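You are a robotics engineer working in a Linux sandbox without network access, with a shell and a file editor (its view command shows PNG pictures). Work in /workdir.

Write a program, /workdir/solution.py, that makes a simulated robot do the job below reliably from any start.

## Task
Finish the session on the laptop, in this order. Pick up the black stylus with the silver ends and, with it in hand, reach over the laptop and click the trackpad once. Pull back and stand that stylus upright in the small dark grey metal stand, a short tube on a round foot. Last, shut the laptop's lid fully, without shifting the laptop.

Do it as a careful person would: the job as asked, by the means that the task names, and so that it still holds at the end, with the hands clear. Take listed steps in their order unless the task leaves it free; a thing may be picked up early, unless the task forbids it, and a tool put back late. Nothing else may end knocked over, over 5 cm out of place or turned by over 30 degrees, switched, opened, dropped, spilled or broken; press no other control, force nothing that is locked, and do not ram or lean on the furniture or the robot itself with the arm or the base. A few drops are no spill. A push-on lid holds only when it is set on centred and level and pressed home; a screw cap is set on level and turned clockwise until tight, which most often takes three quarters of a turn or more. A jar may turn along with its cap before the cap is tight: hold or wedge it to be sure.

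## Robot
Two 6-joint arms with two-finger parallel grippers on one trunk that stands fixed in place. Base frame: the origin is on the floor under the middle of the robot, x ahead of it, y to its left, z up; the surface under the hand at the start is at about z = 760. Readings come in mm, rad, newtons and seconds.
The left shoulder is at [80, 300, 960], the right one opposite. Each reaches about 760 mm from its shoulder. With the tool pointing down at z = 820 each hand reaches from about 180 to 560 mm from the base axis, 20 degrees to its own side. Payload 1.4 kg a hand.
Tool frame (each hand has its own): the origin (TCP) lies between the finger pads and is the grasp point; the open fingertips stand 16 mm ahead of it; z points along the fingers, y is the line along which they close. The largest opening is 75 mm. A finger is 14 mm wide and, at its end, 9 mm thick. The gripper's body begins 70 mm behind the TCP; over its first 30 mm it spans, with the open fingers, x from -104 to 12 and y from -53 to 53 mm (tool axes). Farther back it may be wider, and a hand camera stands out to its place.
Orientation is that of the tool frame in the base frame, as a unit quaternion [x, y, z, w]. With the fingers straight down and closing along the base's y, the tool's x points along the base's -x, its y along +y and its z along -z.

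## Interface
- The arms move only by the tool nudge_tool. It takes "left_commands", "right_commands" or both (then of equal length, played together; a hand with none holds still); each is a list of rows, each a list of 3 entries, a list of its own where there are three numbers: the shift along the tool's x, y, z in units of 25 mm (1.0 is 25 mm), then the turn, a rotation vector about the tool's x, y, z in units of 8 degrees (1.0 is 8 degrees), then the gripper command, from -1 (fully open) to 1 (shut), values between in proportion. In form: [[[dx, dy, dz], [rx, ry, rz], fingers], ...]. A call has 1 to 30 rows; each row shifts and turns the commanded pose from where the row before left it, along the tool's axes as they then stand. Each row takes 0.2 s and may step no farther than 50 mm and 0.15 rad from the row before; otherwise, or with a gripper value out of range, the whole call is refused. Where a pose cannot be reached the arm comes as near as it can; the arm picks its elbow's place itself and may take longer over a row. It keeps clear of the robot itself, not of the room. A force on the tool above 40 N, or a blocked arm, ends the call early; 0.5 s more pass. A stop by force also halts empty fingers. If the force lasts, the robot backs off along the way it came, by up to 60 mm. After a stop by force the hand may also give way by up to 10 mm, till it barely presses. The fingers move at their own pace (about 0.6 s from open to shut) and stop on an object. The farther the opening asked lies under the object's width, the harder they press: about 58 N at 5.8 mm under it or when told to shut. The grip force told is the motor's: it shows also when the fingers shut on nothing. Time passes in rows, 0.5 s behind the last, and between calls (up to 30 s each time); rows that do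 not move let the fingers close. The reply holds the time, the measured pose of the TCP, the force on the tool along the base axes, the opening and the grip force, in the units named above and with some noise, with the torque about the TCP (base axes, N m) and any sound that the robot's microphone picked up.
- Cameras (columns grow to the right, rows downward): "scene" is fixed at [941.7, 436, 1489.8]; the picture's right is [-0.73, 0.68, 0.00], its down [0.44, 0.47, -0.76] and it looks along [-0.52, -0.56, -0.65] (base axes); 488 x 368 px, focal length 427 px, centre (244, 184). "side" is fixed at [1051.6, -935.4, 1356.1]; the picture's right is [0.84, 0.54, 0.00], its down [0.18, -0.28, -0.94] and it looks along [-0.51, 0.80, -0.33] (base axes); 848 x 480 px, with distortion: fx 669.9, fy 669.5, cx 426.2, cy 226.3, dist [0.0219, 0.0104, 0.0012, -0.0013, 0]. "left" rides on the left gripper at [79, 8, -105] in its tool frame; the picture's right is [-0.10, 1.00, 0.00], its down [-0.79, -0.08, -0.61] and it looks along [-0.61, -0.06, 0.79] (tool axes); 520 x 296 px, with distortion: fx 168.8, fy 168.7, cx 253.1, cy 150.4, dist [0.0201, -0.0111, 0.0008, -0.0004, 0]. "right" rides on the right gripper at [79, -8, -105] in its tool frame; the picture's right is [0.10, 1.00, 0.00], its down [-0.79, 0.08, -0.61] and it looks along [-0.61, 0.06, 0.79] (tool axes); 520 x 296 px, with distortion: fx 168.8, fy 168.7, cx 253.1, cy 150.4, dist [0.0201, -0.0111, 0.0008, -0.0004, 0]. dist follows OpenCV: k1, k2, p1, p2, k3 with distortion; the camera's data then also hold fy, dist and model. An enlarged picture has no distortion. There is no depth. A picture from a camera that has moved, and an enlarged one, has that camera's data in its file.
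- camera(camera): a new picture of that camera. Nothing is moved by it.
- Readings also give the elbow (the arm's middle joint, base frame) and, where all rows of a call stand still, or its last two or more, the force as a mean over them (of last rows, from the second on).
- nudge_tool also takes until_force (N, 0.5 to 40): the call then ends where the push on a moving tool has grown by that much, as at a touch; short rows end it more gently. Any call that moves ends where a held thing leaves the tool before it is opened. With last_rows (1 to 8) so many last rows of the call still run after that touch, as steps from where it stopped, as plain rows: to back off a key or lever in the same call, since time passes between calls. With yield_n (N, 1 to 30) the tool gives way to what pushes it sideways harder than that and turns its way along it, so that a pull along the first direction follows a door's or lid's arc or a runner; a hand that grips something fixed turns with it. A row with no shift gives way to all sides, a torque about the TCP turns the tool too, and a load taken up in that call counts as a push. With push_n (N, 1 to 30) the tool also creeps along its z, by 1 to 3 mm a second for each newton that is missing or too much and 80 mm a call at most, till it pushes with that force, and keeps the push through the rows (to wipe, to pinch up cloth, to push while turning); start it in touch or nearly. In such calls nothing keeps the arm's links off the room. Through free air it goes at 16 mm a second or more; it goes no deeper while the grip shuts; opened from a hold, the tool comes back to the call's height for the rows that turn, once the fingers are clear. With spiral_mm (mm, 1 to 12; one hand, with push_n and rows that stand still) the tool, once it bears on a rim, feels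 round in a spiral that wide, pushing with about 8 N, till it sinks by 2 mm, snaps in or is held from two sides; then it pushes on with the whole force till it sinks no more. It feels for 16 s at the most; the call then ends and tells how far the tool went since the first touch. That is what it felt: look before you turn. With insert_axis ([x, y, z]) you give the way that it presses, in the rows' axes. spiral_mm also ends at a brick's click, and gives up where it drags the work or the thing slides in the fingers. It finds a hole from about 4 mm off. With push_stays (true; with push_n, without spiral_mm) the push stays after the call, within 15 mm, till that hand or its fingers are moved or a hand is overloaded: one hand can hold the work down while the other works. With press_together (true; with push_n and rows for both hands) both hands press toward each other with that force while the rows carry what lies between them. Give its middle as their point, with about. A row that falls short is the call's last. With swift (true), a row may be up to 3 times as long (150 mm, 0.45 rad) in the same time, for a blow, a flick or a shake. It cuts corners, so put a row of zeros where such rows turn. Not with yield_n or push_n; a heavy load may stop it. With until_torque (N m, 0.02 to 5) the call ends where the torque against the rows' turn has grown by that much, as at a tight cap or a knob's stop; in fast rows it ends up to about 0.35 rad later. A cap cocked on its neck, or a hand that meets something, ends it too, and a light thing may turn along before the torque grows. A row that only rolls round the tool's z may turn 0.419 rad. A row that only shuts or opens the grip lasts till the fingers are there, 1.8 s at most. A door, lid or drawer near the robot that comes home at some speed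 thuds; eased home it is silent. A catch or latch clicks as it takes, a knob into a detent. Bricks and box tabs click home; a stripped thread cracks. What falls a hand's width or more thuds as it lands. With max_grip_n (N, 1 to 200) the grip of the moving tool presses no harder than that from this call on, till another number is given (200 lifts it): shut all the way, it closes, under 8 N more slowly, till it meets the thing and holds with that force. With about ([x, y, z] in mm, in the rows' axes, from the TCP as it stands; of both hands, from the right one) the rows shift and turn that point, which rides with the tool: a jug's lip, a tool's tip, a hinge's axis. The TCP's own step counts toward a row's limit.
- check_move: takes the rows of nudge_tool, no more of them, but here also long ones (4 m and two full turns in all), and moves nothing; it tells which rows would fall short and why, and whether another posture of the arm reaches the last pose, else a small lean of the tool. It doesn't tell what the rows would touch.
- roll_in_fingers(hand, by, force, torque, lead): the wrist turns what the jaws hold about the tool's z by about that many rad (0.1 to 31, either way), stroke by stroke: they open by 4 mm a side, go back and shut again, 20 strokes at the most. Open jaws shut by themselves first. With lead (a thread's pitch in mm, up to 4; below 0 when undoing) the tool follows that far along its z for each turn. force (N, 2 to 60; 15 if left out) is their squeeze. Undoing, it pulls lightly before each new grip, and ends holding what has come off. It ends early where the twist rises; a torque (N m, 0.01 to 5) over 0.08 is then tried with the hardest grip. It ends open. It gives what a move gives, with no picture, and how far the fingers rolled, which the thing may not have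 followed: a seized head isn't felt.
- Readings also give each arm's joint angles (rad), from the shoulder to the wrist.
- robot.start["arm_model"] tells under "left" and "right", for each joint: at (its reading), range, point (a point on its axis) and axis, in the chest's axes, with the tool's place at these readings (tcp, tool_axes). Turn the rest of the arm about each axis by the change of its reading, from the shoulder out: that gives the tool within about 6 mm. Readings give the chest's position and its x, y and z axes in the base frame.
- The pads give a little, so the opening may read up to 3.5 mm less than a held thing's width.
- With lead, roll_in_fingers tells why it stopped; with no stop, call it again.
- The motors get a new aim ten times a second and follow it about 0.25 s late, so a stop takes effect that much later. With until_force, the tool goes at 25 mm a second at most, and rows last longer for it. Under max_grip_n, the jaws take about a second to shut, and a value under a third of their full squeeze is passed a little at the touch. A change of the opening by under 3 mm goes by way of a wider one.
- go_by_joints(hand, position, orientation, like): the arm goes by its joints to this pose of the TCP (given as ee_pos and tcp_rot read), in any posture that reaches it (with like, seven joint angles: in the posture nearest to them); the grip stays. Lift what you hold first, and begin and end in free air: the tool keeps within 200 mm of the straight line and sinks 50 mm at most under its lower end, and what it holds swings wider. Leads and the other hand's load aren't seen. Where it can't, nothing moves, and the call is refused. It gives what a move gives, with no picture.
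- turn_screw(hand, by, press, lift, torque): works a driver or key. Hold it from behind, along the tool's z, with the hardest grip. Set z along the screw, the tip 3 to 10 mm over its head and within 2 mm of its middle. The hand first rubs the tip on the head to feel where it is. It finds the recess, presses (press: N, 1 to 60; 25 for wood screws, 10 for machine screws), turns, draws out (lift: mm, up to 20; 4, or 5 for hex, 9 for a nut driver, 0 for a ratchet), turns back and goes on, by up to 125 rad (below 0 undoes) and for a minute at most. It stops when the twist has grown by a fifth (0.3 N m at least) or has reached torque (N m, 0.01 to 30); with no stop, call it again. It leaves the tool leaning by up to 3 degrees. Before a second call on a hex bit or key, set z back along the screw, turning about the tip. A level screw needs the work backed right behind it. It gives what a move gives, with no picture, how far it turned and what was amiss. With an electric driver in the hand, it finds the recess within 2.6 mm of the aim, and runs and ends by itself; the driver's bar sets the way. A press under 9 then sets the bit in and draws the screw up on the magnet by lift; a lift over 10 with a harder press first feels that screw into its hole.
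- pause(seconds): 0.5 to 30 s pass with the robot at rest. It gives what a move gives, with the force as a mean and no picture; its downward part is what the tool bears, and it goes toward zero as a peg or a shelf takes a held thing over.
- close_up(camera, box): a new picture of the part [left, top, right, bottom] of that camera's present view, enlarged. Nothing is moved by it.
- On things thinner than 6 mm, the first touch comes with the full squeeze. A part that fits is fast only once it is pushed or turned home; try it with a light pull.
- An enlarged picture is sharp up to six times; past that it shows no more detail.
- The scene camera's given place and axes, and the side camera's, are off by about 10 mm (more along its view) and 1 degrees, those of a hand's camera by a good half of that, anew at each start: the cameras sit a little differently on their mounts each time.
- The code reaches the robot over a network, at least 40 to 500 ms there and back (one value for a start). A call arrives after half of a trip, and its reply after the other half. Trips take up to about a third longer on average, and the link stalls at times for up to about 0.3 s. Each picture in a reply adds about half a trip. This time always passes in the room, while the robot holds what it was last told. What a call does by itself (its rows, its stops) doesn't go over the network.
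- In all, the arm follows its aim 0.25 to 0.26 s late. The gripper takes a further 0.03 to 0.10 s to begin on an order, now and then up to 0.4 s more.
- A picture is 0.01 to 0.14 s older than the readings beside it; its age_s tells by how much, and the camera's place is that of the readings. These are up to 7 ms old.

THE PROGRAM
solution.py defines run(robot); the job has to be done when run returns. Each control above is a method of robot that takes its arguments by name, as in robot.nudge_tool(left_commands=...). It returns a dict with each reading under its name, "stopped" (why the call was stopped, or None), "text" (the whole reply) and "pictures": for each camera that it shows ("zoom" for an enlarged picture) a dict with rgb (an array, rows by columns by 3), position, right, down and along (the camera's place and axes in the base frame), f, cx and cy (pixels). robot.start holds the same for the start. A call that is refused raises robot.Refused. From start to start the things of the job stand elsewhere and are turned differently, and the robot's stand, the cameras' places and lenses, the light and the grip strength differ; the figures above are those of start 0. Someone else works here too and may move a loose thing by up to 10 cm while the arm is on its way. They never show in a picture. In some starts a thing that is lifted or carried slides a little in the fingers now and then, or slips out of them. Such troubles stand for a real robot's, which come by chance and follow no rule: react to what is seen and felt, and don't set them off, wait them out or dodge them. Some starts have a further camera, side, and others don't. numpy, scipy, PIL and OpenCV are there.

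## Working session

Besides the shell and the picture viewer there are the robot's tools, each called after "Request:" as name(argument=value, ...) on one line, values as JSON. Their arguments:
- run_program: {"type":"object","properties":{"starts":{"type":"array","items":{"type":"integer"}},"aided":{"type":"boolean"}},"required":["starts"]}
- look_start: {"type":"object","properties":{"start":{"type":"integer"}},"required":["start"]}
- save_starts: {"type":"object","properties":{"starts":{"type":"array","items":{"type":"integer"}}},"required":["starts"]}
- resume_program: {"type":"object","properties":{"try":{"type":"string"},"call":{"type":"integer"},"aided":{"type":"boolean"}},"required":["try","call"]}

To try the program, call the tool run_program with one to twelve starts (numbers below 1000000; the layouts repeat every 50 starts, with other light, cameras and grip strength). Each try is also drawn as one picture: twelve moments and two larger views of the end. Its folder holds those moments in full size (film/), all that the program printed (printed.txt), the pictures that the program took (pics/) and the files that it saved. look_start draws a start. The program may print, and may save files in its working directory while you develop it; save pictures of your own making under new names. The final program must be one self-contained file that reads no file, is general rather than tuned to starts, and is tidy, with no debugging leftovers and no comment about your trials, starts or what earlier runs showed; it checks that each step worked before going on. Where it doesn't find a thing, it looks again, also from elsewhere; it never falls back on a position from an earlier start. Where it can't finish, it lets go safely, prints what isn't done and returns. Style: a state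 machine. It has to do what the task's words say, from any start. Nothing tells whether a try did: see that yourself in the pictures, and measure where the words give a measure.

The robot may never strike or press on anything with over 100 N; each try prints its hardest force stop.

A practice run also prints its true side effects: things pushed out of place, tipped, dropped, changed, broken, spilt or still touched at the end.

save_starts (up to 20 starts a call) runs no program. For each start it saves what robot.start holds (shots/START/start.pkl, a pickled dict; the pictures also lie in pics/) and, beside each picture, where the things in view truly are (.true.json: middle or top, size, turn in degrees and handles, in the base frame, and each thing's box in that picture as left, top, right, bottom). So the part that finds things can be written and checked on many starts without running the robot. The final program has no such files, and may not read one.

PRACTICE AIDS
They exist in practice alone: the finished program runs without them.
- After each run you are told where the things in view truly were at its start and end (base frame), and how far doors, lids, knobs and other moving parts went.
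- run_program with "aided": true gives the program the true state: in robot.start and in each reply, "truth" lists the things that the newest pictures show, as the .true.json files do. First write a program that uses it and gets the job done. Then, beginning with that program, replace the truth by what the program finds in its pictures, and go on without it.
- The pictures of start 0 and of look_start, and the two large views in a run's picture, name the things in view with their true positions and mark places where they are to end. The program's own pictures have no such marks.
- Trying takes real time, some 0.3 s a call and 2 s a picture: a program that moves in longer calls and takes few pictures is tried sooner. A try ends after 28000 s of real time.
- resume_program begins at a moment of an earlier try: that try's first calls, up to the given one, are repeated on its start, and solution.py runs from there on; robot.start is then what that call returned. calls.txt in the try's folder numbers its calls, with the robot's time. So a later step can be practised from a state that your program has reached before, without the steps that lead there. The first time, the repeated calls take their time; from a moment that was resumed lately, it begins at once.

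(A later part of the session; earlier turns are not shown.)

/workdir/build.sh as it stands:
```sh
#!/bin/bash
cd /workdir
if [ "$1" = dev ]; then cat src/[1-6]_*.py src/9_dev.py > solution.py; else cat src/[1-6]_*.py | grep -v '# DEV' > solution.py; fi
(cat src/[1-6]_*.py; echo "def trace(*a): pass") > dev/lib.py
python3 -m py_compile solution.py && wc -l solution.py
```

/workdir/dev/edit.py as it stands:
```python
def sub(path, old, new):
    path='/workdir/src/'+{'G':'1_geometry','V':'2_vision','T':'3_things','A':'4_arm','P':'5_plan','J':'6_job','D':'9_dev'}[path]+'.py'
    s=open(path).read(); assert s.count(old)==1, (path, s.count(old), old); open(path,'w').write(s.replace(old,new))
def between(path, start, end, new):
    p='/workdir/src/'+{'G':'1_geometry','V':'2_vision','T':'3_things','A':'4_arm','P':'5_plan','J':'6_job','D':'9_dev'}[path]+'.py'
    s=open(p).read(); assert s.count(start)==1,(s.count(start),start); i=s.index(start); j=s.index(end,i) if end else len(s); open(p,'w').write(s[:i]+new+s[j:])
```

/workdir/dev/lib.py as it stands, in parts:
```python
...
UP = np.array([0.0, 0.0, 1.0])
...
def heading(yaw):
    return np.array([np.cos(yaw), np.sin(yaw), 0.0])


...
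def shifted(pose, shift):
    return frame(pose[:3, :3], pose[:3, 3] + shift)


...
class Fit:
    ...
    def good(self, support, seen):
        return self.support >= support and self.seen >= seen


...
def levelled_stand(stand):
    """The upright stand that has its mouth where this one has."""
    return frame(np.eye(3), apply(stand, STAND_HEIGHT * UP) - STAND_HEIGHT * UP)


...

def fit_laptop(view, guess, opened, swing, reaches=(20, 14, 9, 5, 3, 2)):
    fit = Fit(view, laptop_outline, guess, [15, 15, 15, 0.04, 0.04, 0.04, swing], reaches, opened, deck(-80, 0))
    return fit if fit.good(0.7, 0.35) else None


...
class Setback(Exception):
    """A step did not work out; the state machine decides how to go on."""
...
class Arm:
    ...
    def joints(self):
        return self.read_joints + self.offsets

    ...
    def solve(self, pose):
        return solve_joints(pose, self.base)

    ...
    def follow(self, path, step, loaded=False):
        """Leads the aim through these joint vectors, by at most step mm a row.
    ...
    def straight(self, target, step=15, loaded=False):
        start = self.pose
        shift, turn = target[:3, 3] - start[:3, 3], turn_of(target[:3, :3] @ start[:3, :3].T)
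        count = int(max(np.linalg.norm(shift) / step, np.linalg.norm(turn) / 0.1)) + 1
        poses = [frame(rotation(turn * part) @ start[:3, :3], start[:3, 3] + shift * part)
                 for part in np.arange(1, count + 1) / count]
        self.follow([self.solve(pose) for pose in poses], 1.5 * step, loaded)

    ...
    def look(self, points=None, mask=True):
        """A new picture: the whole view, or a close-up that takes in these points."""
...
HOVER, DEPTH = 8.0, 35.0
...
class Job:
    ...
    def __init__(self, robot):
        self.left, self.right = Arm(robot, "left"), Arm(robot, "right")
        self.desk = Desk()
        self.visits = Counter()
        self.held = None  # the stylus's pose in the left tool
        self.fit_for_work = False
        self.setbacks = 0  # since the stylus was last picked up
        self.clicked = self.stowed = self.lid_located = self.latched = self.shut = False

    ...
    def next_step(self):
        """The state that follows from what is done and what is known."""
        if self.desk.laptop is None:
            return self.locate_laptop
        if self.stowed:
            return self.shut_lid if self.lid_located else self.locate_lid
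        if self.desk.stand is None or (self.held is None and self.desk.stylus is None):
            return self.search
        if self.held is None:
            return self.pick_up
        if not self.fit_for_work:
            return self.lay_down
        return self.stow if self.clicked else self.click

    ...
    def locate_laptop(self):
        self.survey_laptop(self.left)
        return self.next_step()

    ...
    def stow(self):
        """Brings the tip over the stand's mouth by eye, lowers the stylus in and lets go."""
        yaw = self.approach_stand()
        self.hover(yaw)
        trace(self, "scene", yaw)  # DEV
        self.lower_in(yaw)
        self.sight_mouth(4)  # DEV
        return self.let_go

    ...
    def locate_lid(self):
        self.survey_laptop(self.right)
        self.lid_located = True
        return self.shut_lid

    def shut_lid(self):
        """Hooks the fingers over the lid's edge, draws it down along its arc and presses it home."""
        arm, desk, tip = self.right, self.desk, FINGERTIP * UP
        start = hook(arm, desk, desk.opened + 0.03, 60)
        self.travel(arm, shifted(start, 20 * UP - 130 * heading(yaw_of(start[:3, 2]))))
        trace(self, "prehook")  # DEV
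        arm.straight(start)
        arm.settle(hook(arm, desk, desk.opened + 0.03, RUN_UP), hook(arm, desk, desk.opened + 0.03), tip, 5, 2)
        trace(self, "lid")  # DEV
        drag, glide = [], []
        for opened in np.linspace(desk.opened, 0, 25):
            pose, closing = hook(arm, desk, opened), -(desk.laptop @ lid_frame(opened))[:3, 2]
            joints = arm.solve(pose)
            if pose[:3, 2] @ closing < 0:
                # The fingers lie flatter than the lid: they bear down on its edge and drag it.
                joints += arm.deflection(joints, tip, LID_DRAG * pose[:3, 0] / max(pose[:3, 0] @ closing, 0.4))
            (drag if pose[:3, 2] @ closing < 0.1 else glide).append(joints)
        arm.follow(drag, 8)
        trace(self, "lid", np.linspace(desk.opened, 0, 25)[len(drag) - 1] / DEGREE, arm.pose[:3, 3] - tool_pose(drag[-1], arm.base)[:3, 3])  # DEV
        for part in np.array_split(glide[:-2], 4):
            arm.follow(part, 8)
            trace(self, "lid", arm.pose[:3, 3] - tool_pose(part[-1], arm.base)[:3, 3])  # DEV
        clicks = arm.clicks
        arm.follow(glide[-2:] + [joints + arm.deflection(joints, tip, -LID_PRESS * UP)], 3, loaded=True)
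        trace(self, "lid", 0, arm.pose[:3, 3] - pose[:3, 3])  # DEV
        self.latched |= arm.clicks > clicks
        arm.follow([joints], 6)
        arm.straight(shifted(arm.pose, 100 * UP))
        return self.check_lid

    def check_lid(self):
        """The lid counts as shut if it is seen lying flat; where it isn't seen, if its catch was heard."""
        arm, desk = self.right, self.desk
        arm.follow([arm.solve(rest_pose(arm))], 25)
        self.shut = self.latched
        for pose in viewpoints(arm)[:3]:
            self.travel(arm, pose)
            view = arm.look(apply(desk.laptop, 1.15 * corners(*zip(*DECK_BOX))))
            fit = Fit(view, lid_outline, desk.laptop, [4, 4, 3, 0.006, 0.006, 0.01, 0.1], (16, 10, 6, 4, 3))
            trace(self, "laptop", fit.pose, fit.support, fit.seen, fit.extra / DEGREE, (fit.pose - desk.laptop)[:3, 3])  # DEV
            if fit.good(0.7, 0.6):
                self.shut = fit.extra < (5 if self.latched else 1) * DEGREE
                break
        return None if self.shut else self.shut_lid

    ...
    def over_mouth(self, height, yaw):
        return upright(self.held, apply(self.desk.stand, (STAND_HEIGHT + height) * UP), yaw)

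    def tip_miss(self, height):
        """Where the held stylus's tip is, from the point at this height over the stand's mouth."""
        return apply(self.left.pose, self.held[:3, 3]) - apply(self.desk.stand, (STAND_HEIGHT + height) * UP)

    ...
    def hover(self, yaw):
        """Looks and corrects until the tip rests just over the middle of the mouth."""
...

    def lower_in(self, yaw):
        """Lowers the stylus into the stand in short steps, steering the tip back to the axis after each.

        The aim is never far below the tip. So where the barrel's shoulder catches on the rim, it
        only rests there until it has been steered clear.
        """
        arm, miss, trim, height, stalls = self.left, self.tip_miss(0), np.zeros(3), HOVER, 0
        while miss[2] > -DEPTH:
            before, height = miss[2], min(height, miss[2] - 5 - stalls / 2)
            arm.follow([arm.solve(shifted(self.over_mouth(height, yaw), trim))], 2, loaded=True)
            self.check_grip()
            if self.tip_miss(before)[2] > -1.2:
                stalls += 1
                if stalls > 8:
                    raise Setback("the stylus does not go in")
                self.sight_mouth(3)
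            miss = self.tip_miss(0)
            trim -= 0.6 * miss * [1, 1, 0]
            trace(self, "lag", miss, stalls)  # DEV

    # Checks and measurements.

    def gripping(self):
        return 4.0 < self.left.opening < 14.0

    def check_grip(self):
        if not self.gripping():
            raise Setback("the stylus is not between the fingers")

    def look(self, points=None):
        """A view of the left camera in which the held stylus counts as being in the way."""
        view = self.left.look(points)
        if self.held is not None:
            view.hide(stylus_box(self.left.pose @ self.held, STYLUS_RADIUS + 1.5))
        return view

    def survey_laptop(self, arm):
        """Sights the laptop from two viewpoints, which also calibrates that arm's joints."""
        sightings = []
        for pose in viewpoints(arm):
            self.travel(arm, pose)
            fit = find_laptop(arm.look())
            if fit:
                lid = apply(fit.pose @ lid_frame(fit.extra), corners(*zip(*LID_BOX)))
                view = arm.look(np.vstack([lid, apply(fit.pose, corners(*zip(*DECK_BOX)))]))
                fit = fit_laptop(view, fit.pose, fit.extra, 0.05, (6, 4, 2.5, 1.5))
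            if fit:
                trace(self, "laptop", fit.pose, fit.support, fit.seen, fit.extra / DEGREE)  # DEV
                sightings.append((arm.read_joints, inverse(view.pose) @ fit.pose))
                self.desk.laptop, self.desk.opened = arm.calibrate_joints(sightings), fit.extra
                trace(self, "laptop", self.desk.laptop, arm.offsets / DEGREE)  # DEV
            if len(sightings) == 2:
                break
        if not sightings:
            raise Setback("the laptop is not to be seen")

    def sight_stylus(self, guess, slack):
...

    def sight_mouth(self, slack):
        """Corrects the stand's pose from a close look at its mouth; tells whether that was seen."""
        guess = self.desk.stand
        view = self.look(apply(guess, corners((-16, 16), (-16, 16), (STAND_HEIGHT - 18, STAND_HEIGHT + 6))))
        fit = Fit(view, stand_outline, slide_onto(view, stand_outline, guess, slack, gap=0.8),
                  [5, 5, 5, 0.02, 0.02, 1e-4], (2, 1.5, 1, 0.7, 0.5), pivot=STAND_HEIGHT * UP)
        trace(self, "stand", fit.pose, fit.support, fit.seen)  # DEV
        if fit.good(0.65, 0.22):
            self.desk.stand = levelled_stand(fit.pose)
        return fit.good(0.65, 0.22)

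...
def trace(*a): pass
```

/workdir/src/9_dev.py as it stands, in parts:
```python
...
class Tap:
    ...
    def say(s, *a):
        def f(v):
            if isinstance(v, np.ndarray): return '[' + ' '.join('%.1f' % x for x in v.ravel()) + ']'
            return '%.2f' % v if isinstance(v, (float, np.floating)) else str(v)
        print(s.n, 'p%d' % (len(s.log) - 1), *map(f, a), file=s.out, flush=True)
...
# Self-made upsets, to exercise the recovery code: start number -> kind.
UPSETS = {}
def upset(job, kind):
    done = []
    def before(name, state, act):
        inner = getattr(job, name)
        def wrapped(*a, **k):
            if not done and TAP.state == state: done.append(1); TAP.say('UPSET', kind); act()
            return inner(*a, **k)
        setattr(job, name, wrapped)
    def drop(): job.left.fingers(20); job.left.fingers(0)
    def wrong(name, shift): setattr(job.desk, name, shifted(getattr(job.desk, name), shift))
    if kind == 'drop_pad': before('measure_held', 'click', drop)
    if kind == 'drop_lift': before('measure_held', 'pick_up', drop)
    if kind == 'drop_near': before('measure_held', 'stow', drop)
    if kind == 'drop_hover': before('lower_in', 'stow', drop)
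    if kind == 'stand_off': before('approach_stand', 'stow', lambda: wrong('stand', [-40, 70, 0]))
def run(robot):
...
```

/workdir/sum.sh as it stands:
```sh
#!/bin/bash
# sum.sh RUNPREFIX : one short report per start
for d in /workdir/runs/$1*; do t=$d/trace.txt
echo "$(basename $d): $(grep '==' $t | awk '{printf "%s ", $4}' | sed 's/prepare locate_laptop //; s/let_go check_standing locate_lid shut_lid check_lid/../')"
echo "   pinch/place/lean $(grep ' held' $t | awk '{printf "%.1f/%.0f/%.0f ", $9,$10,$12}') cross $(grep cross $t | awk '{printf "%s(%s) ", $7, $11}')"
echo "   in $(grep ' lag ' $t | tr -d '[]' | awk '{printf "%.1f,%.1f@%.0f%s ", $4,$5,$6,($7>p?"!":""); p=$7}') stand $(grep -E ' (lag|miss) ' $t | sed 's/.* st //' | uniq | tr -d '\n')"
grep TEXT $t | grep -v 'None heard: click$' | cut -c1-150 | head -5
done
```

Request:
run_program(starts=[22,25,26,29,32,33], aided=true)

```text
start 22: the program ran to its end; ended at 213 s after 133 calls; force stops 0; side effects: none; picture: runs/023_start22/film.png
truly, at the start (base frame, mm): stylus middle [411.0, 108.0, 765.0], turned 4.0 degrees; trackpad middle [435.0, -150.0, 768.0], slid to -0.0 (shut 0.0, open 1.0); stylus stand top [505.0, 167.0, 768.0], turned 57.0 degrees; laptop lid middle [627.0, -150.0, 880.0], turned to 95.7 degrees (shut 0.0, open 105.0); right arrow key middle [492.0, -279.0, 771.0], slid to -0.0 (shut 0.0, open 1.0); down arrow key middle [492.0, -260.0, 771.0], slid to -0.0 (shut 0.0, open 1.0); left arrow key middle [492.0, -240.0, 771.0], slid to -0.0 (shut 0.0, open 1.0); right shift key middle [516.0, -267.0, 771.0], slid to -0.0 (shut 0.0, open 1.0); right ctrl key middle [497.0, -221.0, 771.0], slid to -0.0 (shut 0.0, open 1.0); slash key middle [516.0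, -236.0, 771.0], slid to -0.0 (shut 0.0, open 1.0); menu key middle [497.0, -202.0, 771.0], slid to -0.0 (shut 0.0, open 1.0); enter key middle [535.0, -271.0, 772.0], slid to -0.0 (shut 0.0, open 1.0); full stop key middle [516.0, -217.0, 771.0], slid to -0.0 (shut 0.0, open 1.0); quote key middle [535.0, -245.0, 772.0], slid to -0.0 (shut 0.0, open 1.0); right alt key middle [497.0, -183.0, 771.0], slid to -0.0 (shut 0.0, open 1.0); semicolon key middle [535.0, -226.0, 772.0], slid to -0.0 (shut 0.0, open 1.0)
truly, at the end (base frame, mm): stylus middle [503.0, 171.0, 829.0], turned 124.0 degrees; trackpad middle [435.0, -150.0, 768.0], slid to -0.0 (shut 0.0, open 1.0); stylus stand top [505.0, 167.0, 768.0], turned 57.0 degrees; laptop lid middle [498.0, -150.0, 774.0], turned to -0.0 degrees (shut 0.0, open 105.0); down arrow key middle [492.0, -260.0, 771.0], slid to -0.0 (shut 0.0, open 1.0); left arrow key middle [492.0, -240.0, 771.0], slid to -0.0 (shut 0.0, open 1.0); right shift key middle [516.0, -267.0, 771.0], slid to -0.0 (shut 0.0, open 1.0); right ctrl key middle [497.0, -221.0, 771.0], slid to -0.0 (shut 0.0, open 1.0); slash key middle [516.0, -236.0, 771.0], slid to -0.0 (shut 0.0, open 1.0); enter key middle [535.0, -271.0, 772.0], slid to -0.0 (shut 0.0, open 1.0); menu key middle [497.0, -202.0, 771.0], slid to -0.0 (shut 0.0, open 1.0); full stop key middle [516.0, -217.0, 771.0], slid to -0.0 (shut 0.0, open 1.0); quote key middle [535.0, -245.0, 772.0], slid to -0.0 (shut 0.0, open 1.0); right alt key middle [497.0, -183.0, 771.0], slid to -0.0 (shut 0.0, open 1.0); backslash key middle [554.0, -279.0, 772.0], slid to -0.0 (shut 0.0, open 1.0); semicolon key middle [535.0, -226.0, 772.0], slid to -0.0 (shut 0.0, open 1.0)
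truly, parts that move: trackpad slides from 0 (shut) to 1 (open) mm: -0 at the start, -0 to 0.6 on the way, -0 at the end; laptop lid turns from 0 (shut) to 105 (open) degrees: 95.7 at the start, -0 to 96.2 on the way, -0 at the end; right arrow key slides from 0 (shut) to 1 (open) mm: -0 at the start, -0 to -0 on the way, -0 at the end; down arrow key slides from 0 (shut) to 1 (open) mm: -0 at the start, -0 to -0 on the way, -0 at the end; left arrow key slides from 0 (shut) to 1 (open) mm: -0 at the start, -0 to -0 on the way, -0 at the end; right shift key slides from 0 (shut) to 1 (open) mm: -0 at the start, -0 to -0 on the way, -0 at the end; right ctrl key slides from 0 (shut) to 1 (open) mm: -0 at the start, -0 to -0 on the way, -0 at the end; slash key slides from 0 (shut) to 1 (open) mm: -0 at the start, -0 to -0 on the way, -0 at the end
Done.

start 25: the program ran to its end; ended at 236 s after 130 calls; force stops 0; side effects: none; picture: runs/023_start25/film.png
truly, at the start (base frame, mm): stylus middle [369.0, 355.0, 765.0], turned 159.0 degrees; trackpad middle [435.0, -50.0, 768.0], slid to -0.0 (shut 0.0, open 1.0); stylus stand top [635.0, 255.0, 768.0], turned -145.0 degrees; laptop lid middle [627.0, -50.0, 880.0], turned to 95.7 degrees (shut 0.0, open 105.0); right arrow key middle [492.0, -179.0, 771.0], slid to -0.0 (shut 0.0, open 1.0); down arrow key middle [492.0, -160.0, 771.0], slid to -0.0 (shut 0.0, open 1.0); right shift key middle [516.0, -167.0, 771.0], slid to -0.0 (shut 0.0, open 1.0); left arrow key middle [492.0, -140.0, 771.0], slid to -0.0 (shut 0.0, open 1.0); enter key middle [535.0, -171.0, 772.0], slid to -0.0 (shut 0.0, open 1.0); memory card middle [562.0, -208.0, 769.0], turned 0.0 degrees; backslash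 key middle [554.0, -179.0, 772.0], slid to -0.0 (shut 0.0, open 1.0); slash key middle [516.0, -136.0, 771.0], slid to -0.0 (shut 0.0, open 1.0); right ctrl key middle [497.0, -121.0, 771.0], slid to -0.0 (shut 0.0, open 1.0); quote key middle [535.0, -145.0, 772.0], slid to -0.0 (shut 0.0, open 1.0); right bracket key middle [554.0, -160.0, 772.0], slid to -0.0 (shut 0.0, open 1.0); backspace key middle [574.0, -174.0, 773.0], slid to -0.0 (shut 0.0, open 1.0)
truly, at the end (base frame, mm): stylus middle [632.0, 258.0, 829.0], turned 152.0 degrees; trackpad middle [435.0, -50.0, 768.0], slid to -0.0 (shut 0.0, open 1.0); stylus stand top [635.0, 255.0, 768.0], turned -145.0 degrees; laptop lid middle [498.0, -50.0, 774.0], turned to -0.0 degrees (shut 0.0, open 105.0); right arrow key middle [492.0, -179.0, 771.0], slid to -0.0 (shut 0.0, open 1.0); down arrow key middle [492.0, -160.0, 771.0], slid to -0.0 (shut 0.0, open 1.0); up arrow key middle [501.0, -160.0, 771.0], slid to -0.0 (shut 0.0, open 1.0); right shift key middle [516.0, -167.0, 771.0], slid to -0.0 (shut 0.0, open 1.0); left arrow key middle [492.0, -140.0, 771.0], slid to -0.0 (shut 0.0, open 1.0); enter key middle [535.0, -171.0, 772.0], slid to -0.0 (shut 0.0, open 1.0); right ctrl key middle [497.0, -121.0, 771.0], slid to -0.0 (shut 0.0, open 1.0); memory card middle [561.0, -208.0, 769.0], turned 0.0 degrees; slash key middle [516.0, -136.0, 771.0], slid to -0.0 (shut 0.0, open 1.0); backslash key middle [554.0, -179.0, 772.0], slid to -0.0 (shut 0.0, open 1.0); quote key middle [535.0, -145.0, 772.0], slid to -0.0 (shut 0.0, open 1.0); menu key middle [497.0, -102.0, 771.0], slid to -0.0 (shut 0.0, open 1.0)
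truly, parts that move: trackpad slides from 0 (shut) to 1 (open) mm: -0 at the start, -0 to 0.6 on the way, -0 at the end; laptop lid turns from 0 (shut) to 105 (open) degrees: 95.7 at the start, -0 to 95.7 on the way, -0 at the end; right arrow key slides from 0 (shut) to 1 (open) mm: -0 at the start, -0 to -0 on the way, -0 at the end; down arrow key slides from 0 (shut) to 1 (open) mm: -0 at the start, -0 to -0 on the way, -0 at the end; right shift key slides from 0 (shut) to 1 (open) mm: -0 at the start, -0 to -0 on the way, -0 at the end; left arrow key slides from 0 (shut) to 1 (open) mm: -0 at the start, -0 to -0 on the way, -0 at the end; enter key slides from 0 (shut) to 1 (open) mm: -0 at the start, -0 to -0 on the way, -0 at the end; backslash key slides from 0 (shut) to 1 (open) mm: -0 at the start, -0 to -0 on the way, -0 at the end
Done.

start 26: the program ran to its end; ended at 155 s after 101 calls; force stops 0; side effects: none; picture: runs/023_start26/film.png
truly, at the start (base frame, mm): stylus middle [394.0, 224.0, 765.0], turned -122.0 degrees; trackpad middle [385.0, -150.0, 768.0], slid to -0.0 (shut 0.0, open 1.0); stylus stand top [508.0, 211.0, 768.0], turned 158.0 degrees; laptop lid middle [577.0, -150.0, 880.0], turned to 95.7 degrees (shut 0.0, open 105.0); right arrow key middle [442.0, -279.0, 771.0], slid to -0.0 (shut 0.0, open 1.0); down arrow key middle [442.0, -260.0, 771.0], slid to -0.0 (shut 0.0, open 1.0); up arrow key middle [451.0, -260.0, 771.0], slid to -0.0 (shut 0.0, open 1.0); left arrow key middle [442.0, -240.0, 771.0], slid to -0.0 (shut 0.0, open 1.0); right shift key middle [466.0, -267.0, 771.0], slid to -0.0 (shut 0.0, open 1.0); enter key middle [485.0, -271.0, 772.0], slid to -0.0 (shut 0.0,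 open 1.0); right ctrl key middle [447.0, -221.0, 771.0], slid to -0.0 (shut 0.0, open 1.0); slash key middle [466.0, -236.0, 771.0], slid to -0.0 (shut 0.0, open 1.0); quote key middle [485.0, -245.0, 772.0], slid to -0.0 (shut 0.0, open 1.0); backslash key middle [504.0, -279.0, 772.0], slid to -0.0 (shut 0.0, open 1.0); full stop key middle [466.0, -217.0, 771.0], slid to -0.0 (shut 0.0, open 1.0); menu key middle [447.0, -202.0, 771.0], slid to -0.0 (shut 0.0, open 1.0)
truly, at the end (base frame, mm): stylus middle [507.0, 215.0, 829.0], turned 130.0 degrees; trackpad middle [385.0, -150.0, 768.0], slid to -0.0 (shut 0.0, open 1.0); stylus stand top [508.0, 211.0, 768.0], turned 158.0 degrees; laptop lid middle [448.0, -150.0, 774.0], turned to -0.0 degrees (shut 0.0, open 105.0); left arrow key middle [442.0, -240.0, 771.0], slid to -0.0 (shut 0.0, open 1.0); right shift key middle [466.0, -267.0, 771.0], slid to -0.0 (shut 0.0, open 1.0); right ctrl key middle [447.0, -221.0, 771.0], slid to -0.0 (shut 0.0, open 1.0); enter key middle [485.0, -271.0, 772.0], slid to -0.0 (shut 0.0, open 1.0); slash key middle [466.0, -236.0, 771.0], slid to -0.0 (shut 0.0, open 1.0); menu key middle [447.0, -202.0, 771.0], slid to -0.0 (shut 0.0, open 1.0); quote key middle [485.0, -245.0, 772.0], slid to -0.0 (shut 0.0, open 1.0); full stop key middle [466.0, -217.0, 771.0], slid to -0.0 (shut 0.0, open 1.0); backslash key middle [504.0, -279.0, 772.0], slid to -0.0 (shut 0.0, open 1.0); memory card middle [511.0, -308.0, 769.0], turned 0.0 degrees; semicolon key middle [485.0, -226.0, 772.0], slid to -0.0 (shut 0.0, open 1.0); right bracket key middle [504.0, -260.0, 772.0], slid to -0.0 (shut 0.0, open 1.0)
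truly, parts that move: trackpad slides from 0 (shut) to 1 (open) mm: -0 at the start, -0 to 0.6 on the way, -0 at the end; laptop lid turns from 0 (shut) to 105 (open) degrees: 95.7 at the start, -0 to 95.7 on the way, -0 at the end; right arrow key slides from 0 (shut) to 1 (open) mm: -0 at the start, -0 to -0 on the way, -0 at the end; down arrow key slides from 0 (shut) to 1 (open) mm: -0 at the start, -0 to -0 on the way, -0 at the end; up arrow key slides from 0 (shut) to 1 (open) mm: -0 at the start, -0 to -0 on the way, -0 at the end; left arrow key slides from 0 (shut) to 1 (open) mm: -0 at the start, -0 to -0 on the way, -0 at the end; right shift key slides from 0 (shut) to 1 (open) mm: -0 at the start, -0 to -0 on the way, -0 at the end; enter key slides from 0 (shut) to 1 (open) mm: -0 at the start, -0 to -0 on the way, -0 at the end
Done.

start 29: the program ran to its end; ended at 243 s after 142 calls; force stops 0; side effects: none; picture: runs/023_start29/film.png
truly, at the start (base frame, mm): stylus middle [462.0, 287.0, 765.0], turned -148.0 degrees; trackpad middle [435.0, -100.0, 768.0], slid to -0.0 (shut 0.0, open 1.0); stylus stand top [671.0, 217.0, 768.0], turned -67.0 degrees; laptop lid middle [627.0, -100.0, 880.0], turned to 95.7 degrees (shut 0.0, open 105.0); right arrow key middle [492.0, -229.0, 771.0], slid to -0.0 (shut 0.0, open 1.0); right shift key middle [516.0, -217.0, 771.0], slid to -0.0 (shut 0.0, open 1.0); enter key middle [535.0, -221.0, 772.0], slid to -0.0 (shut 0.0, open 1.0); right ctrl key middle [497.0, -171.0, 771.0], slid to -0.0 (shut 0.0, open 1.0); slash key middle [516.0, -186.0, 771.0], slid to -0.0 (shut 0.0, open 1.0); memory card middle [562.0, -258.0, 769.0], turned 0.0 degrees; backslash key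 middle [554.0, -229.0, 772.0], slid to -0.0 (shut 0.0, open 1.0); quote key middle [535.0, -195.0, 772.0], slid to -0.0 (shut 0.0, open 1.0); menu key middle [497.0, -152.0, 771.0], slid to -0.0 (shut 0.0, open 1.0); full stop key middle [516.0, -167.0, 771.0], slid to -0.0 (shut 0.0, open 1.0); right bracket key middle [554.0, -210.0, 772.0], slid to -0.0 (shut 0.0, open 1.0); semicolon key middle [535.0, -176.0, 772.0], slid to -0.0 (shut 0.0, open 1.0)
truly, at the end (base frame, mm): stylus middle [667.0, 220.0, 829.0], turned 178.0 degrees; trackpad middle [435.0, -100.0, 768.0], slid to -0.0 (shut 0.0, open 1.0); stylus stand top [670.0, 217.0, 768.0], turned -66.0 degrees; laptop lid middle [498.0, -100.0, 774.0], turned to -0.0 degrees (shut 0.0, open 105.0); down arrow key middle [492.0, -210.0, 771.0], slid to -0.0 (shut 0.0, open 1.0); left arrow key middle [492.0, -190.0, 771.0], slid to -0.0 (shut 0.0, open 1.0); right shift key middle [516.0, -217.0, 771.0], slid to -0.0 (shut 0.0, open 1.0); right ctrl key middle [497.0, -171.0, 771.0], slid to -0.0 (shut 0.0, open 1.0); enter key middle [535.0, -221.0, 772.0], slid to -0.0 (shut 0.0, open 1.0); slash key middle [516.0, -186.0, 771.0], slid to -0.0 (shut 0.0, open 1.0); menu key middle [497.0, -152.0, 771.0], slid to -0.0 (shut 0.0, open 1.0); quote key middle [535.0, -195.0, 772.0], slid to -0.0 (shut 0.0, open 1.0); memory card middle [561.0, -258.0, 769.0], turned 0.0 degrees; backslash key middle [554.0, -229.0, 772.0], slid to -0.0 (shut 0.0, open 1.0); full stop key middle [516.0, -167.0, 771.0], slid to -0.0 (shut 0.0, open 1.0); right bracket key middle [554.0, -210.0, 772.0], slid to -0.0 (shut 0.0, open 1.0)
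truly, parts that move: trackpad slides from 0 (shut) to 1 (open) mm: -0 at the start, -0 to 0.6 on the way, -0 at the end; laptop lid turns from 0 (shut) to 105 (open) degrees: 95.7 at the start, -0 to 95.7 on the way, -0 at the end; right arrow key slides from 0 (shut) to 1 (open) mm: -0 at the start, -0 to -0 on the way, -0 at the end; right shift key slides from 0 (shut) to 1 (open) mm: -0 at the start, -0 to -0 on the way, -0 at the end; enter key slides from 0 (shut) to 1 (open) mm: -0 at the start, -0 to -0 on the way, -0 at the end; right ctrl key slides from 0 (shut) to 1 (open) mm: -0 at the start, -0 to -0 on the way, -0 at the end; slash key slides from 0 (shut) to 1 (open) mm: -0 at the start, -0 to -0 on the way, -0 at the end; backslash key slides from 0 (shut) to 1 (open) mm: -0 at the start, -0 to -0 on the way, -0 at the end
Done.

start 32: the program ran to its end; ended at 207 s after 111 calls; force stops 0; side effects: none; picture: runs/023_start32/film.png
truly, at the start (base frame, mm): stylus middle [418.0, 204.0, 765.0], turned 56.0 degrees; trackpad middle [385.0, -50.0, 768.0], slid to -0.0 (shut 0.0, open 1.0); stylus stand top [543.0, 321.0, 768.0], turned -129.0 degrees; laptop lid middle [577.0, -50.0, 880.0], turned to 95.7 degrees (shut 0.0, open 105.0); right arrow key middle [442.0, -179.0, 771.0], slid to -0.0 (shut 0.0, open 1.0); stylus stand middle [543.0, 321.0, 785.0], turned -129.0 degrees; down arrow key middle [442.0, -160.0, 771.0], slid to -0.0 (shut 0.0, open 1.0); right shift key middle [466.0, -167.0, 771.0], slid to -0.0 (shut 0.0, open 1.0); up arrow key middle [451.0, -160.0, 771.0], slid to -0.0 (shut 0.0, open 1.0); enter key middle [485.0, -171.0, 772.0], slid to -0.0 (shut 0.0, open 1.0); backslash key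 middle [504.0, -179.0, 772.0], slid to -0.0 (shut 0.0, open 1.0); left arrow key middle [442.0, -140.0, 771.0], slid to -0.0 (shut 0.0, open 1.0); right bracket key middle [504.0, -160.0, 772.0], slid to -0.0 (shut 0.0, open 1.0); quote key middle [485.0, -145.0, 772.0], slid to -0.0 (shut 0.0, open 1.0); backspace key middle [524.0, -174.0, 773.0], slid to -0.0 (shut 0.0, open 1.0); slash key middle [466.0, -136.0, 771.0], slid to -0.0 (shut 0.0, open 1.0)
truly, at the end (base frame, mm): stylus middle [541.0, 324.0, 829.0], turned 154.0 degrees; trackpad middle [385.0, -50.0, 768.0], slid to -0.0 (shut 0.0, open 1.0); stylus stand top [543.0, 321.0, 768.0], turned -129.0 degrees; laptop lid middle [448.0, -50.0, 774.0], turned to -0.0 degrees (shut 0.0, open 105.0); stylus stand middle [543.0, 321.0, 785.0], turned -129.0 degrees; down arrow key middle [442.0, -160.0, 771.0], slid to -0.0 (shut 0.0, open 1.0); right shift key middle [466.0, -167.0, 771.0], slid to -0.0 (shut 0.0, open 1.0); left arrow key middle [442.0, -140.0, 771.0], slid to -0.0 (shut 0.0, open 1.0); enter key middle [485.0, -171.0, 772.0], slid to -0.0 (shut 0.0, open 1.0); memory card middle [511.0, -208.0, 769.0], turned 0.0 degrees; backslash key middle [504.0, -179.0, 772.0], slid to -0.0 (shut 0.0, open 1.0); slash key middle [466.0, -136.0, 771.0], slid to -0.0 (shut 0.0, open 1.0); right ctrl key middle [447.0, -121.0, 771.0], slid to -0.0 (shut 0.0, open 1.0); quote key middle [485.0, -145.0, 772.0], slid to -0.0 (shut 0.0, open 1.0); right bracket key middle [504.0, -160.0, 772.0], slid to -0.0 (shut 0.0, open 1.0); flash drive middle [538.0, -211.0, 769.0], turned 0.0 degrees
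truly, parts that move: trackpad slides from 0 (shut) to 1 (open) mm: -0 at the start, -0 to 0.6 on the way, -0 at the end; laptop lid turns from 0 (shut) to 105 (open) degrees: 95.7 at the start, -0 to 95.7 on the way, -0 at the end; right arrow key slides from 0 (shut) to 1 (open) mm: -0 at the start, -0 to -0 on the way, -0 at the end; down arrow key slides from 0 (shut) to 1 (open) mm: -0 at the start, -0 to -0 on the way, -0 at the end; right shift key slides from 0 (shut) to 1 (open) mm: -0 at the start, -0 to -0 on the way, -0 at the end; up arrow key slides from 0 (shut) to 1 (open) mm: -0 at the start, -0 to -0 on the way, -0 at the end; enter key slides from 0 (shut) to 1 (open) mm: -0 at the start, -0 to -0 on the way, -0 at the end; backslash key slides from 0 (shut) to 1 (open) mm: -0 at the start, -0 to -0 on the way, -0 at the end
Done.

start 33: the program ran to its end; ended at 171 s after 99 calls; force stops 0; side effects: none; picture: runs/023_start33/film.png
truly, at the start (base frame, mm): stylus middle [406.0, 380.0, 765.0], turned 133.0 degrees; trackpad middle [435.0, -50.0, 768.0], slid to -0.0 (shut 0.0, open 1.0); stylus stand top [537.0, 344.0, 768.0], turned 65.0 degrees; laptop lid middle [627.0, -50.0, 880.0], turned to 95.7 degrees (shut 0.0, open 105.0); stylus stand middle [537.0, 344.0, 785.0], turned 65.0 degrees; right arrow key middle [492.0, -179.0, 771.0], slid to -0.0 (shut 0.0, open 1.0); right shift key middle [516.0, -167.0, 771.0], slid to -0.0 (shut 0.0, open 1.0); left arrow key middle [492.0, -140.0, 771.0], slid to -0.0 (shut 0.0, open 1.0); enter key middle [535.0, -171.0, 772.0], slid to -0.0 (shut 0.0, open 1.0); memory card middle [562.0, -208.0, 769.0], turned 0.0 degrees; backslash key middle [554.0,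 -179.0, 772.0], slid to -0.0 (shut 0.0, open 1.0); slash key middle [516.0, -136.0, 771.0], slid to -0.0 (shut 0.0, open 1.0); right ctrl key middle [497.0, -121.0, 771.0], slid to -0.0 (shut 0.0, open 1.0); quote key middle [535.0, -145.0, 772.0], slid to -0.0 (shut 0.0, open 1.0); right bracket key middle [554.0, -160.0, 772.0], slid to -0.0 (shut 0.0, open 1.0); backspace key middle [574.0, -174.0, 773.0], slid to -0.0 (shut 0.0, open 1.0)
truly, at the end (base frame, mm): stylus middle [535.0, 348.0, 829.0], turned 140.0 degrees; trackpad middle [435.0, -50.0, 768.0], slid to -0.0 (shut 0.0, open 1.0); stylus stand top [537.0, 344.0, 768.0], turned 65.0 degrees; laptop lid middle [498.0, -50.0, 774.0], turned to -0.0 degrees (shut 0.0, open 105.0); stylus stand middle [537.0, 344.0, 785.0], turned 65.0 degrees; right shift key middle [516.0, -167.0, 771.0], slid to -0.0 (shut 0.0, open 1.0); left arrow key middle [492.0, -140.0, 771.0], slid to -0.0 (shut 0.0, open 1.0); enter key middle [535.0, -171.0, 772.0], slid to -0.0 (shut 0.0, open 1.0); memory card middle [561.0, -208.0, 769.0], turned 0.0 degrees; right ctrl key middle [497.0, -121.0, 771.0], slid to -0.0 (shut 0.0, open 1.0); slash key middle [516.0, -136.0, 771.0], slid to -0.0 (shut 0.0, open 1.0); backslash key middle [554.0, -179.0, 772.0], slid to -0.0 (shut 0.0, open 1.0); quote key middle [535.0, -145.0, 772.0], slid to -0.0 (shut 0.0, open 1.0); menu key middle [497.0, -102.0, 771.0], slid to -0.0 (shut 0.0, open 1.0); right bracket key middle [554.0, -160.0, 772.0], slid to -0.0 (shut 0.0, open 1.0); full stop key middle [516.0, -117.0, 771.0], slid to -0.0 (shut 0.0, open 1.0)
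truly, parts that move: trackpad slides from 0 (shut) to 1 (open) mm: -0 at the start, -0 to 0.6 on the way, -0 at the end; laptop lid turns from 0 (shut) to 105 (open) degrees: 95.7 at the start, -0 to 95.7 on the way, -0 at the end; right arrow key slides from 0 (shut) to 1 (open) mm: -0 at the start, -0 to -0 on the way, -0 at the end; right shift key slides from 0 (shut) to 1 (open) mm: -0 at the start, -0 to -0 on the way, -0 at the end; left arrow key slides from 0 (shut) to 1 (open) mm: -0 at the start, -0 to -0 on the way, -0 at the end; enter key slides from 0 (shut) to 1 (open) mm: -0 at the start, -0 to -0 on the way, -0 at the end; backslash key slides from 0 (shut) to 1 (open) mm: -0 at the start, -0 to -0 on the way, -0 at the end; slash key slides from 0 (shut) to 1 (open) mm: -0 at the start, -0 to -0 on the way, -0 at the end
Done.
```

```bash
cd /workdir; ./sum.sh 023 | cut -c1-250; for d in runs/023*; do echo $d; grep -E 'cwd|prehook|ease' $d/trace.txt | cut -c1-110; grep -B1 '== let_go' $d/trace.txt | head -1;  grep -E ' stand ' $d/trace.txt | tail -3 | head -2; done; grep -E ' lid |laptop err' runs/023_start22/trace.txt | tail -12 | cut -c1-160
```

```text
023_start22: search pick_up lay_down pick_up click stow .. 
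   pinch/place/lean 15.5/62/21 15.9/62/20 15.9/62/20 15.9/62/21 15.9/62/21  cross 1.11(0.77) 0.20(1.00) 
   in 0.3,-0.3@4 -0.9,-0.6@-2 -0.1,0.3@-7 -0.1,-0.2@-12 0.1,-0.2@-17 0.1,-0.4@-22 0.4,-0.5@-26 0.2,0.0@-32 -0.3,0.7@-36  stand [505.0 167.0]
023_start25: search pick_up pick_up lay_down pick_up click stow .. 
   pinch/place/lean 15.7/62/22 15.8/62/22 16.1/61/21 16.3/61/21 16.3/61/22  cross 0.33(0.95) 0.38(1.00) 
   in -0.3,-0.6@4 -0.3,-0.1@-1 -0.9,-1.4@-7 -0.5,0.2@-12 0.2,-0.1@-18 1.0,-1.5@-22 1.0,0.1@-25 0.2,0.0@-30 0.1,-0.5@-34 -0.2,-0.3@-37  stand [635.0 255.0]
023_start26: search pick_up click stow .. 
   pinch/place/lean 16.2/64/24 17.3/64/24 16.9/64/25 16.7/64/25 16.7/64/25  cross 0.70(0.85) 0.47(0.96) 
   in 0.2,-1.5@3 -0.4,-0.7@-2 0.1,-0.6@-7 0.4,-0.3@-12 -0.3,-0.4@-16 -0.7,-0.2@-22 -0.2,0.2@-27 -0.2,-0.3@-33 0.5,-0.1@-38  stand [508.0 211.0]
023_start29: search pick_up lay_down pick_up click stow .. 
   pinch/place/lean 15.6/64/22 15.9/64/21 15.7/64/22 15.7/64/21 15.8/64/21  cross 0.33(0.83) -0.09(0.99) 
   in -0.1,-1.6@3 0.8,-1.2@-1 1.2,-1.2@-6 0.8,0.4@-11 0.4,-1.3@-15 0.8,-1.3@-18 0.7,-1.6@-18! -0.3,-1.4@-20! -0.1,-1.2@-20! 1.0,-1.0@-19! 1.1,-0.9@-19! 1.1,-0.9@-19! 1.2,-0.8@-19! 0.9,0.9@-19! -0.4,1.2@-23 -2.5,1.0@-30 -3.8,0.9@-39  stand [671.0 217.
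023_start32: search pick_up click stow .. 
   pinch/place/lean 15.2/64/20 15.2/64/18 15.3/64/19 15.2/64/19 15.3/64/19  cross 1.43(0.77) 0.50(1.00) 
   in -0.1,-0.9@4 -0.5,-0.5@-0 0.2,-1.1@-6 -0.1,-0.7@-12 0.1,0.1@-17 1.3,-1.3@-19! 1.5,-1.3@-19! 1.5,-1.2@-19! 1.7,-1.0@-19! 1.8,-1.0@-19! 2.1,-0.9@-19! -0.8,0.2@-21 -2.5,0.2@-26 -4.3,0.5@-34 -4.5,0.1@-44  stand [543.0 321.0][544.0 320.0][545.0 320.0
023_start33: search pick_up click stow .. 
   pinch/place/lean 16.2/64/24 16.1/64/24 16.0/64/25 16.0/64/25 16.0/64/25  cross 0.70(0.78) 0.13(1.00) 
   in -0.3,0.4@1 0.4,-0.4@-5 -0.3,0.0@-12 0.9,-0.2@-20 -0.6,0.3@-27 -0.6,-0.5@-34 0.2,-0.5@-40  stand [537.0 344.0]
runs/023_start22
0 p-1 cwd /workdir/runs/023_start22
32 p11 down ease [-0.7 0.4 -3.4] F [1.7 -1.2 2.5] z 775.57
45 p11 down ease [0.1 -1.0 -4.6] F [-1.0 0.3 2.2] z 775.07
61 p13 down ease [-0.6 -0.4 0.6] F [4.3 -0.9 1.5] z 777.48
117 p36 prehook 0.87 0.30 [7.9 -3.2 -4.6]
103 p30 stand err [-6.4 6.9 6.2] rot [0.2 0.1 0.0] 0.90 0.39
85 p24 stand err [-7.4 5.6 5.8] rot [0.1 0.1 0.0] 0.94 0.51
91 p27 stand err [-7.3 5.4 5.5] rot [0.2 0.1 0.0] 0.94 0.45
runs/023_start25
0 p-1 cwd /workdir/runs/023_start25
33 p12 down ease [-1.8 -0.2 1.1] F [-2.2 0.4 1.4] z 775.68
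46 p12 down ease [0.3 -1.8 -4.1] F [0.2 0.0 1.8] z 775.59
61 p14 down ease [-2.0 0.1 0.9] F [-2.7 1.0 1.5] z 777.54
115 p37 prehook 0.97 0.21 [0.5 -2.3 -4.4]
101 p31 stand err [-0.5 -4.9 7.0] rot [0.4 0.1 -0.0] 0.87 0.41
84 p25 stand err [-0.8 -5.9 6.1] rot [0.1 -0.0 -0.0] 0.94 0.23
88 p28 stand err [-1.2 -6.2 6.0] rot [0.3 0.1 -0.0] 0.85 0.35
runs/023_start26
0 p-1 cwd /workdir/runs/023_start26
29 p10 down ease [-2.0 1.2 1.7] F [0.4 -0.6 0.3] z 778.03
83 p33 prehook 1.00 0.38 [9.7 -5.8 1.6]
69 p27 stand err [5.5 1.7 2.9] rot [0.1 0.1 -0.0] 0.90 0.41
53 p21 stand err [4.7 1.0 1.7] rot [0.1 0.2 -0.0] 0.95 0.68
57 p24 stand err [4.6 0.9 1.4] rot [0.1 0.2 0.0] 0.93 0.57
runs/023_start29
0 p-1 cwd /workdir/runs/023_start29
31 p12 down ease [-0.3 -0.3 3.0] F [2.5 1.3 2.1] z 775.96
43 p12 down ease [0.1 -1.3 -4.1] F [0.8 0.9 1.5] z 775.59
57 p14 down ease [0.0 0.3 2.0] F [-3.3 2.2 1.7] z 778.57
127 p45 prehook 0.99 0.20 [-1.1 -1.0 -3.0]
113 p39 stand err [10.3 -1.3 7.2] rot [0.3 -0.1 -0.0] 0.76 0.39
107 p37 stand err [8.1 0.0 5.9] rot [0.2 -0.1 -0.0] 0.88 0.35
109 p38 stand err [8.1 -0.2 5.8] rot [0.3 -0.1 -0.0] 0.84 0.36
runs/023_start32
0 p-1 cwd /workdir/runs/023_start32
29 p10 down ease [-0.1 -0.3 0.1] F [1.6 1.1 1.9] z 778.14
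95 p39 prehook 0.97 0.27 [4.3 -2.3 -4.7]
81 p33 stand err [1.6 4.3 9.7] rot [-0.1 0.0 0.0] 0.66 0.38
74 p31 stand err [-1.1 5.0 7.0] rot [-0.2 0.0 -0.0] 0.88 0.34
76 p32 stand err [-1.0 5.3 7.1] rot [-0.2 0.0 -0.0] 0.88 0.34
runs/023_start33
0 p-1 cwd /workdir/runs/023_start33
28 p10 down ease [-1.8 -3.1 2.2] F [0.8 1.9 0.5] z 776.82
83 p34 prehook 0.97 0.18 [6.4 -3.0 -4.4]
67 p27 stand err [-8.3 5.4 3.3] rot [0.5 0.0 -0.0] 0.80 0.39
52 p21 stand err [-8.4 5.6 2.8] rot [0.5 -0.0 0.0] 0.91 0.59
57 p24 stand err [-8.8 5.3 2.8] rot [0.5 0.1 0.0] 0.89 0.51
112 p33 laptop err [17.5 17.1 43.3] rot [1.5 -4.7 0.5] 0.97 0.83 95.08
112 p33 laptop err [-18.4 4.5 0.0] rot [0.0 0.0 0.3] [0.0 0.3 0.5 4.3 -0.5 -0.1]
115 p35 laptop err [-18.9 4.4 0.3] rot [0.2 0.2 0.2] 0.99 0.59 93.37
115 p35 laptop err [-17.3 1.9 0.0] rot [0.0 0.0 -0.1] [0.0 0.4 0.5 4.2 -0.7 0.2]
120 p36 lid at [637.1 -217.0 988.1] F [-5.9 -0.9 2.9] true 96.20 [610.0, -150.0, 769.0]
121 p36 lid 66.13 [8.1 -1.1 -17.0] at [530.6 -219.2 940.6] F [12.5 1.3 4.5] true 65.90 [610.0, -150.0, 769.0]
122 p36 lid [-8.1 -0.6 -0.1] at [473.5 -218.6 929.5] F [6.7 1.3 1.4] true 48.50 [610.0, -150.0, 769.0]
123 p36 lid [-2.8 -0.7 -0.1] at [447.6 -218.7 892.4] F [4.6 0.5 0.5] true 34.50 [610.0, -150.0, 769.0]
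124 p36 lid [-3.0 -0.8 1.1] at [427.8 -218.7 850.6] F [4.1 1.8 1.4] true 19.80 [610.0, -150.0, 769.0]
125 p36 lid [-0.2 0.5 4.6] at [424.0 -217.4 819.9] F [-0.2 -0.8 2.5] true 9.80 [610.0, -150.0, 769.0]
126 p36 lid 0 [-1.7 0.0 -2.9] at [422.1 -217.9 789.5] F [0.0 0.0 6.5] true -0.00 [610.0, -150.0, 769.0]
131 p37 laptop err [-17.8 4.6 3.8] rot [0.0 0.0 -0.0] 0.91 0.76 0.18 [-0.5 2.7 3.8]
```

```bash
cd /workdir/dev; python3 - <<'E'
from edit import *
between('J','''    def lower_in(self, yaw):''','''    # Checks and measurements.''','''    def lower_in(self, yaw):
        """Lowers the stylus into the stand in short steps, steering the tip back to the axis after each.

        The aim is never far below the tip. So where the barrel's shoulder catches on the rim, it
        only rests there, and the next step lifts it off and sets it down afresh.
        """
        arm, miss, trim, heights, stalls = self.left, self.tip_miss(0), np.zeros(3), [HOVER - 5], 0
        while miss[2] > -DEPTH:
            arm.follow([arm.solve(shifted(self.over_mouth(height, yaw), trim)) for height in heights], 2, loaded=True)
            self.check_grip()
            stalled = self.tip_miss(miss[2])[2] > -1.2
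            if stalled:
                stalls += 1
                if stalls > 8:
                    raise Setback("the stylus does not go in")
                self.sight_mouth(3)
            miss = self.tip_miss(0)
            trim -= 0.6 * miss * [1, 1, 0]
            heights = [miss[2] + 8, miss[2] - 5 - stalls / 2] if stalled else [min(heights[-1], miss[2] - 5)]
            trace(self, "lag", miss, stalls)  # DEV

''')
sub('J','''        self.sight_mouth(4)  # DEV
''','''        if not self.sight_mouth(5, support=0.45):
            self.desk.stand = None
            raise Setback("the stand is not seen round the stylus")
''')
sub('J','def sight_mouth(self, slack):','def sight_mouth(self, slack, support=0.65):')
sub('J','''        if fit.good(0.65, 0.22):
            self.desk.stand = levelled_stand(fit.pose)
        return fit.good(0.65, 0.22)''','''        if fit.good(support, 0.22):
            self.desk.stand = levelled_stand(fit.pose)
        return fit.good(support, 0.22)''')
sub('J','self.lid_located = self.latched','self.lid_touched = self.latched')
sub('J','return self.shut_lid if self.lid_located else self.locate_lid','return self.locate_lid')
sub('J','''        self.survey_laptop(self.right)
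        self.lid_located = True
''','''        """Sights the laptop with the right hand. Once the lid may be part way down, it need not be seen open."""
        if not self.survey_laptop(self.right) and not self.lid_touched:
            raise Setback("the laptop is not to be seen")
''')
sub('J','''        self.survey_laptop(self.left)
''','''        if not self.survey_laptop(self.left):
            raise Setback("the laptop is not to be seen")
''')
sub('J','''        if not sightings:
            raise Setback("the laptop is not to be seen")
''','''        return bool(sightings)
''')
sub('J','''which also calibrates that arm's joints."""''','''which also calibrates that arm's joints; tells whether it did."""''')
sub('J','''        trace(self, "prehook")  # DEV
''','''        if not self.lid_touched and not fit_laptop(arm.look(), desk.laptop, desk.opened, 0.02, seen=0.1):
            raise Setback("the laptop is not where it was")
        self.lid_touched = True
''')
sub('J','return None if self.shut else self.shut_lid','return None if self.shut else self.locate_lid')
sub('T','reaches=(20, 14, 9, 5, 3, 2)):','reaches=(20, 14, 9, 5, 3, 2), seen=0.35):')
sub('T','fit.good(0.7, 0.35)','fit.good(0.7, seen)')
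sub('D','''    if kind == 'stand_off':''','''    if kind == 'repeat':
        inner = job.lower_in
        def again(yaw):
            for k in range(7):
                if k % 2: wrong('stand', 2.3 * heading(k * 2.4))
                TAP.say('REPEAT', k); inner(yaw); job.sight_mouth(5, .45)
                job.left.straight(shifted(job.left.pose, 70 * UP)); job.hover(yaw)
            inner(yaw)
        job.lower_in = again
    if kind == 'stand_off':''')
sub('D','UPSETS = {}',"UPSETS = {29: 'repeat', 32: 'repeat', 34: 'drop_pad', 35: 'drop_near', 37: 'drop_hover', 39: 'stand_off'}")
E
cd ..; ./build.sh dev; cd dev; python3 mock.py 7 | tail -3
```

```text
1524 solution.py
Done.
```

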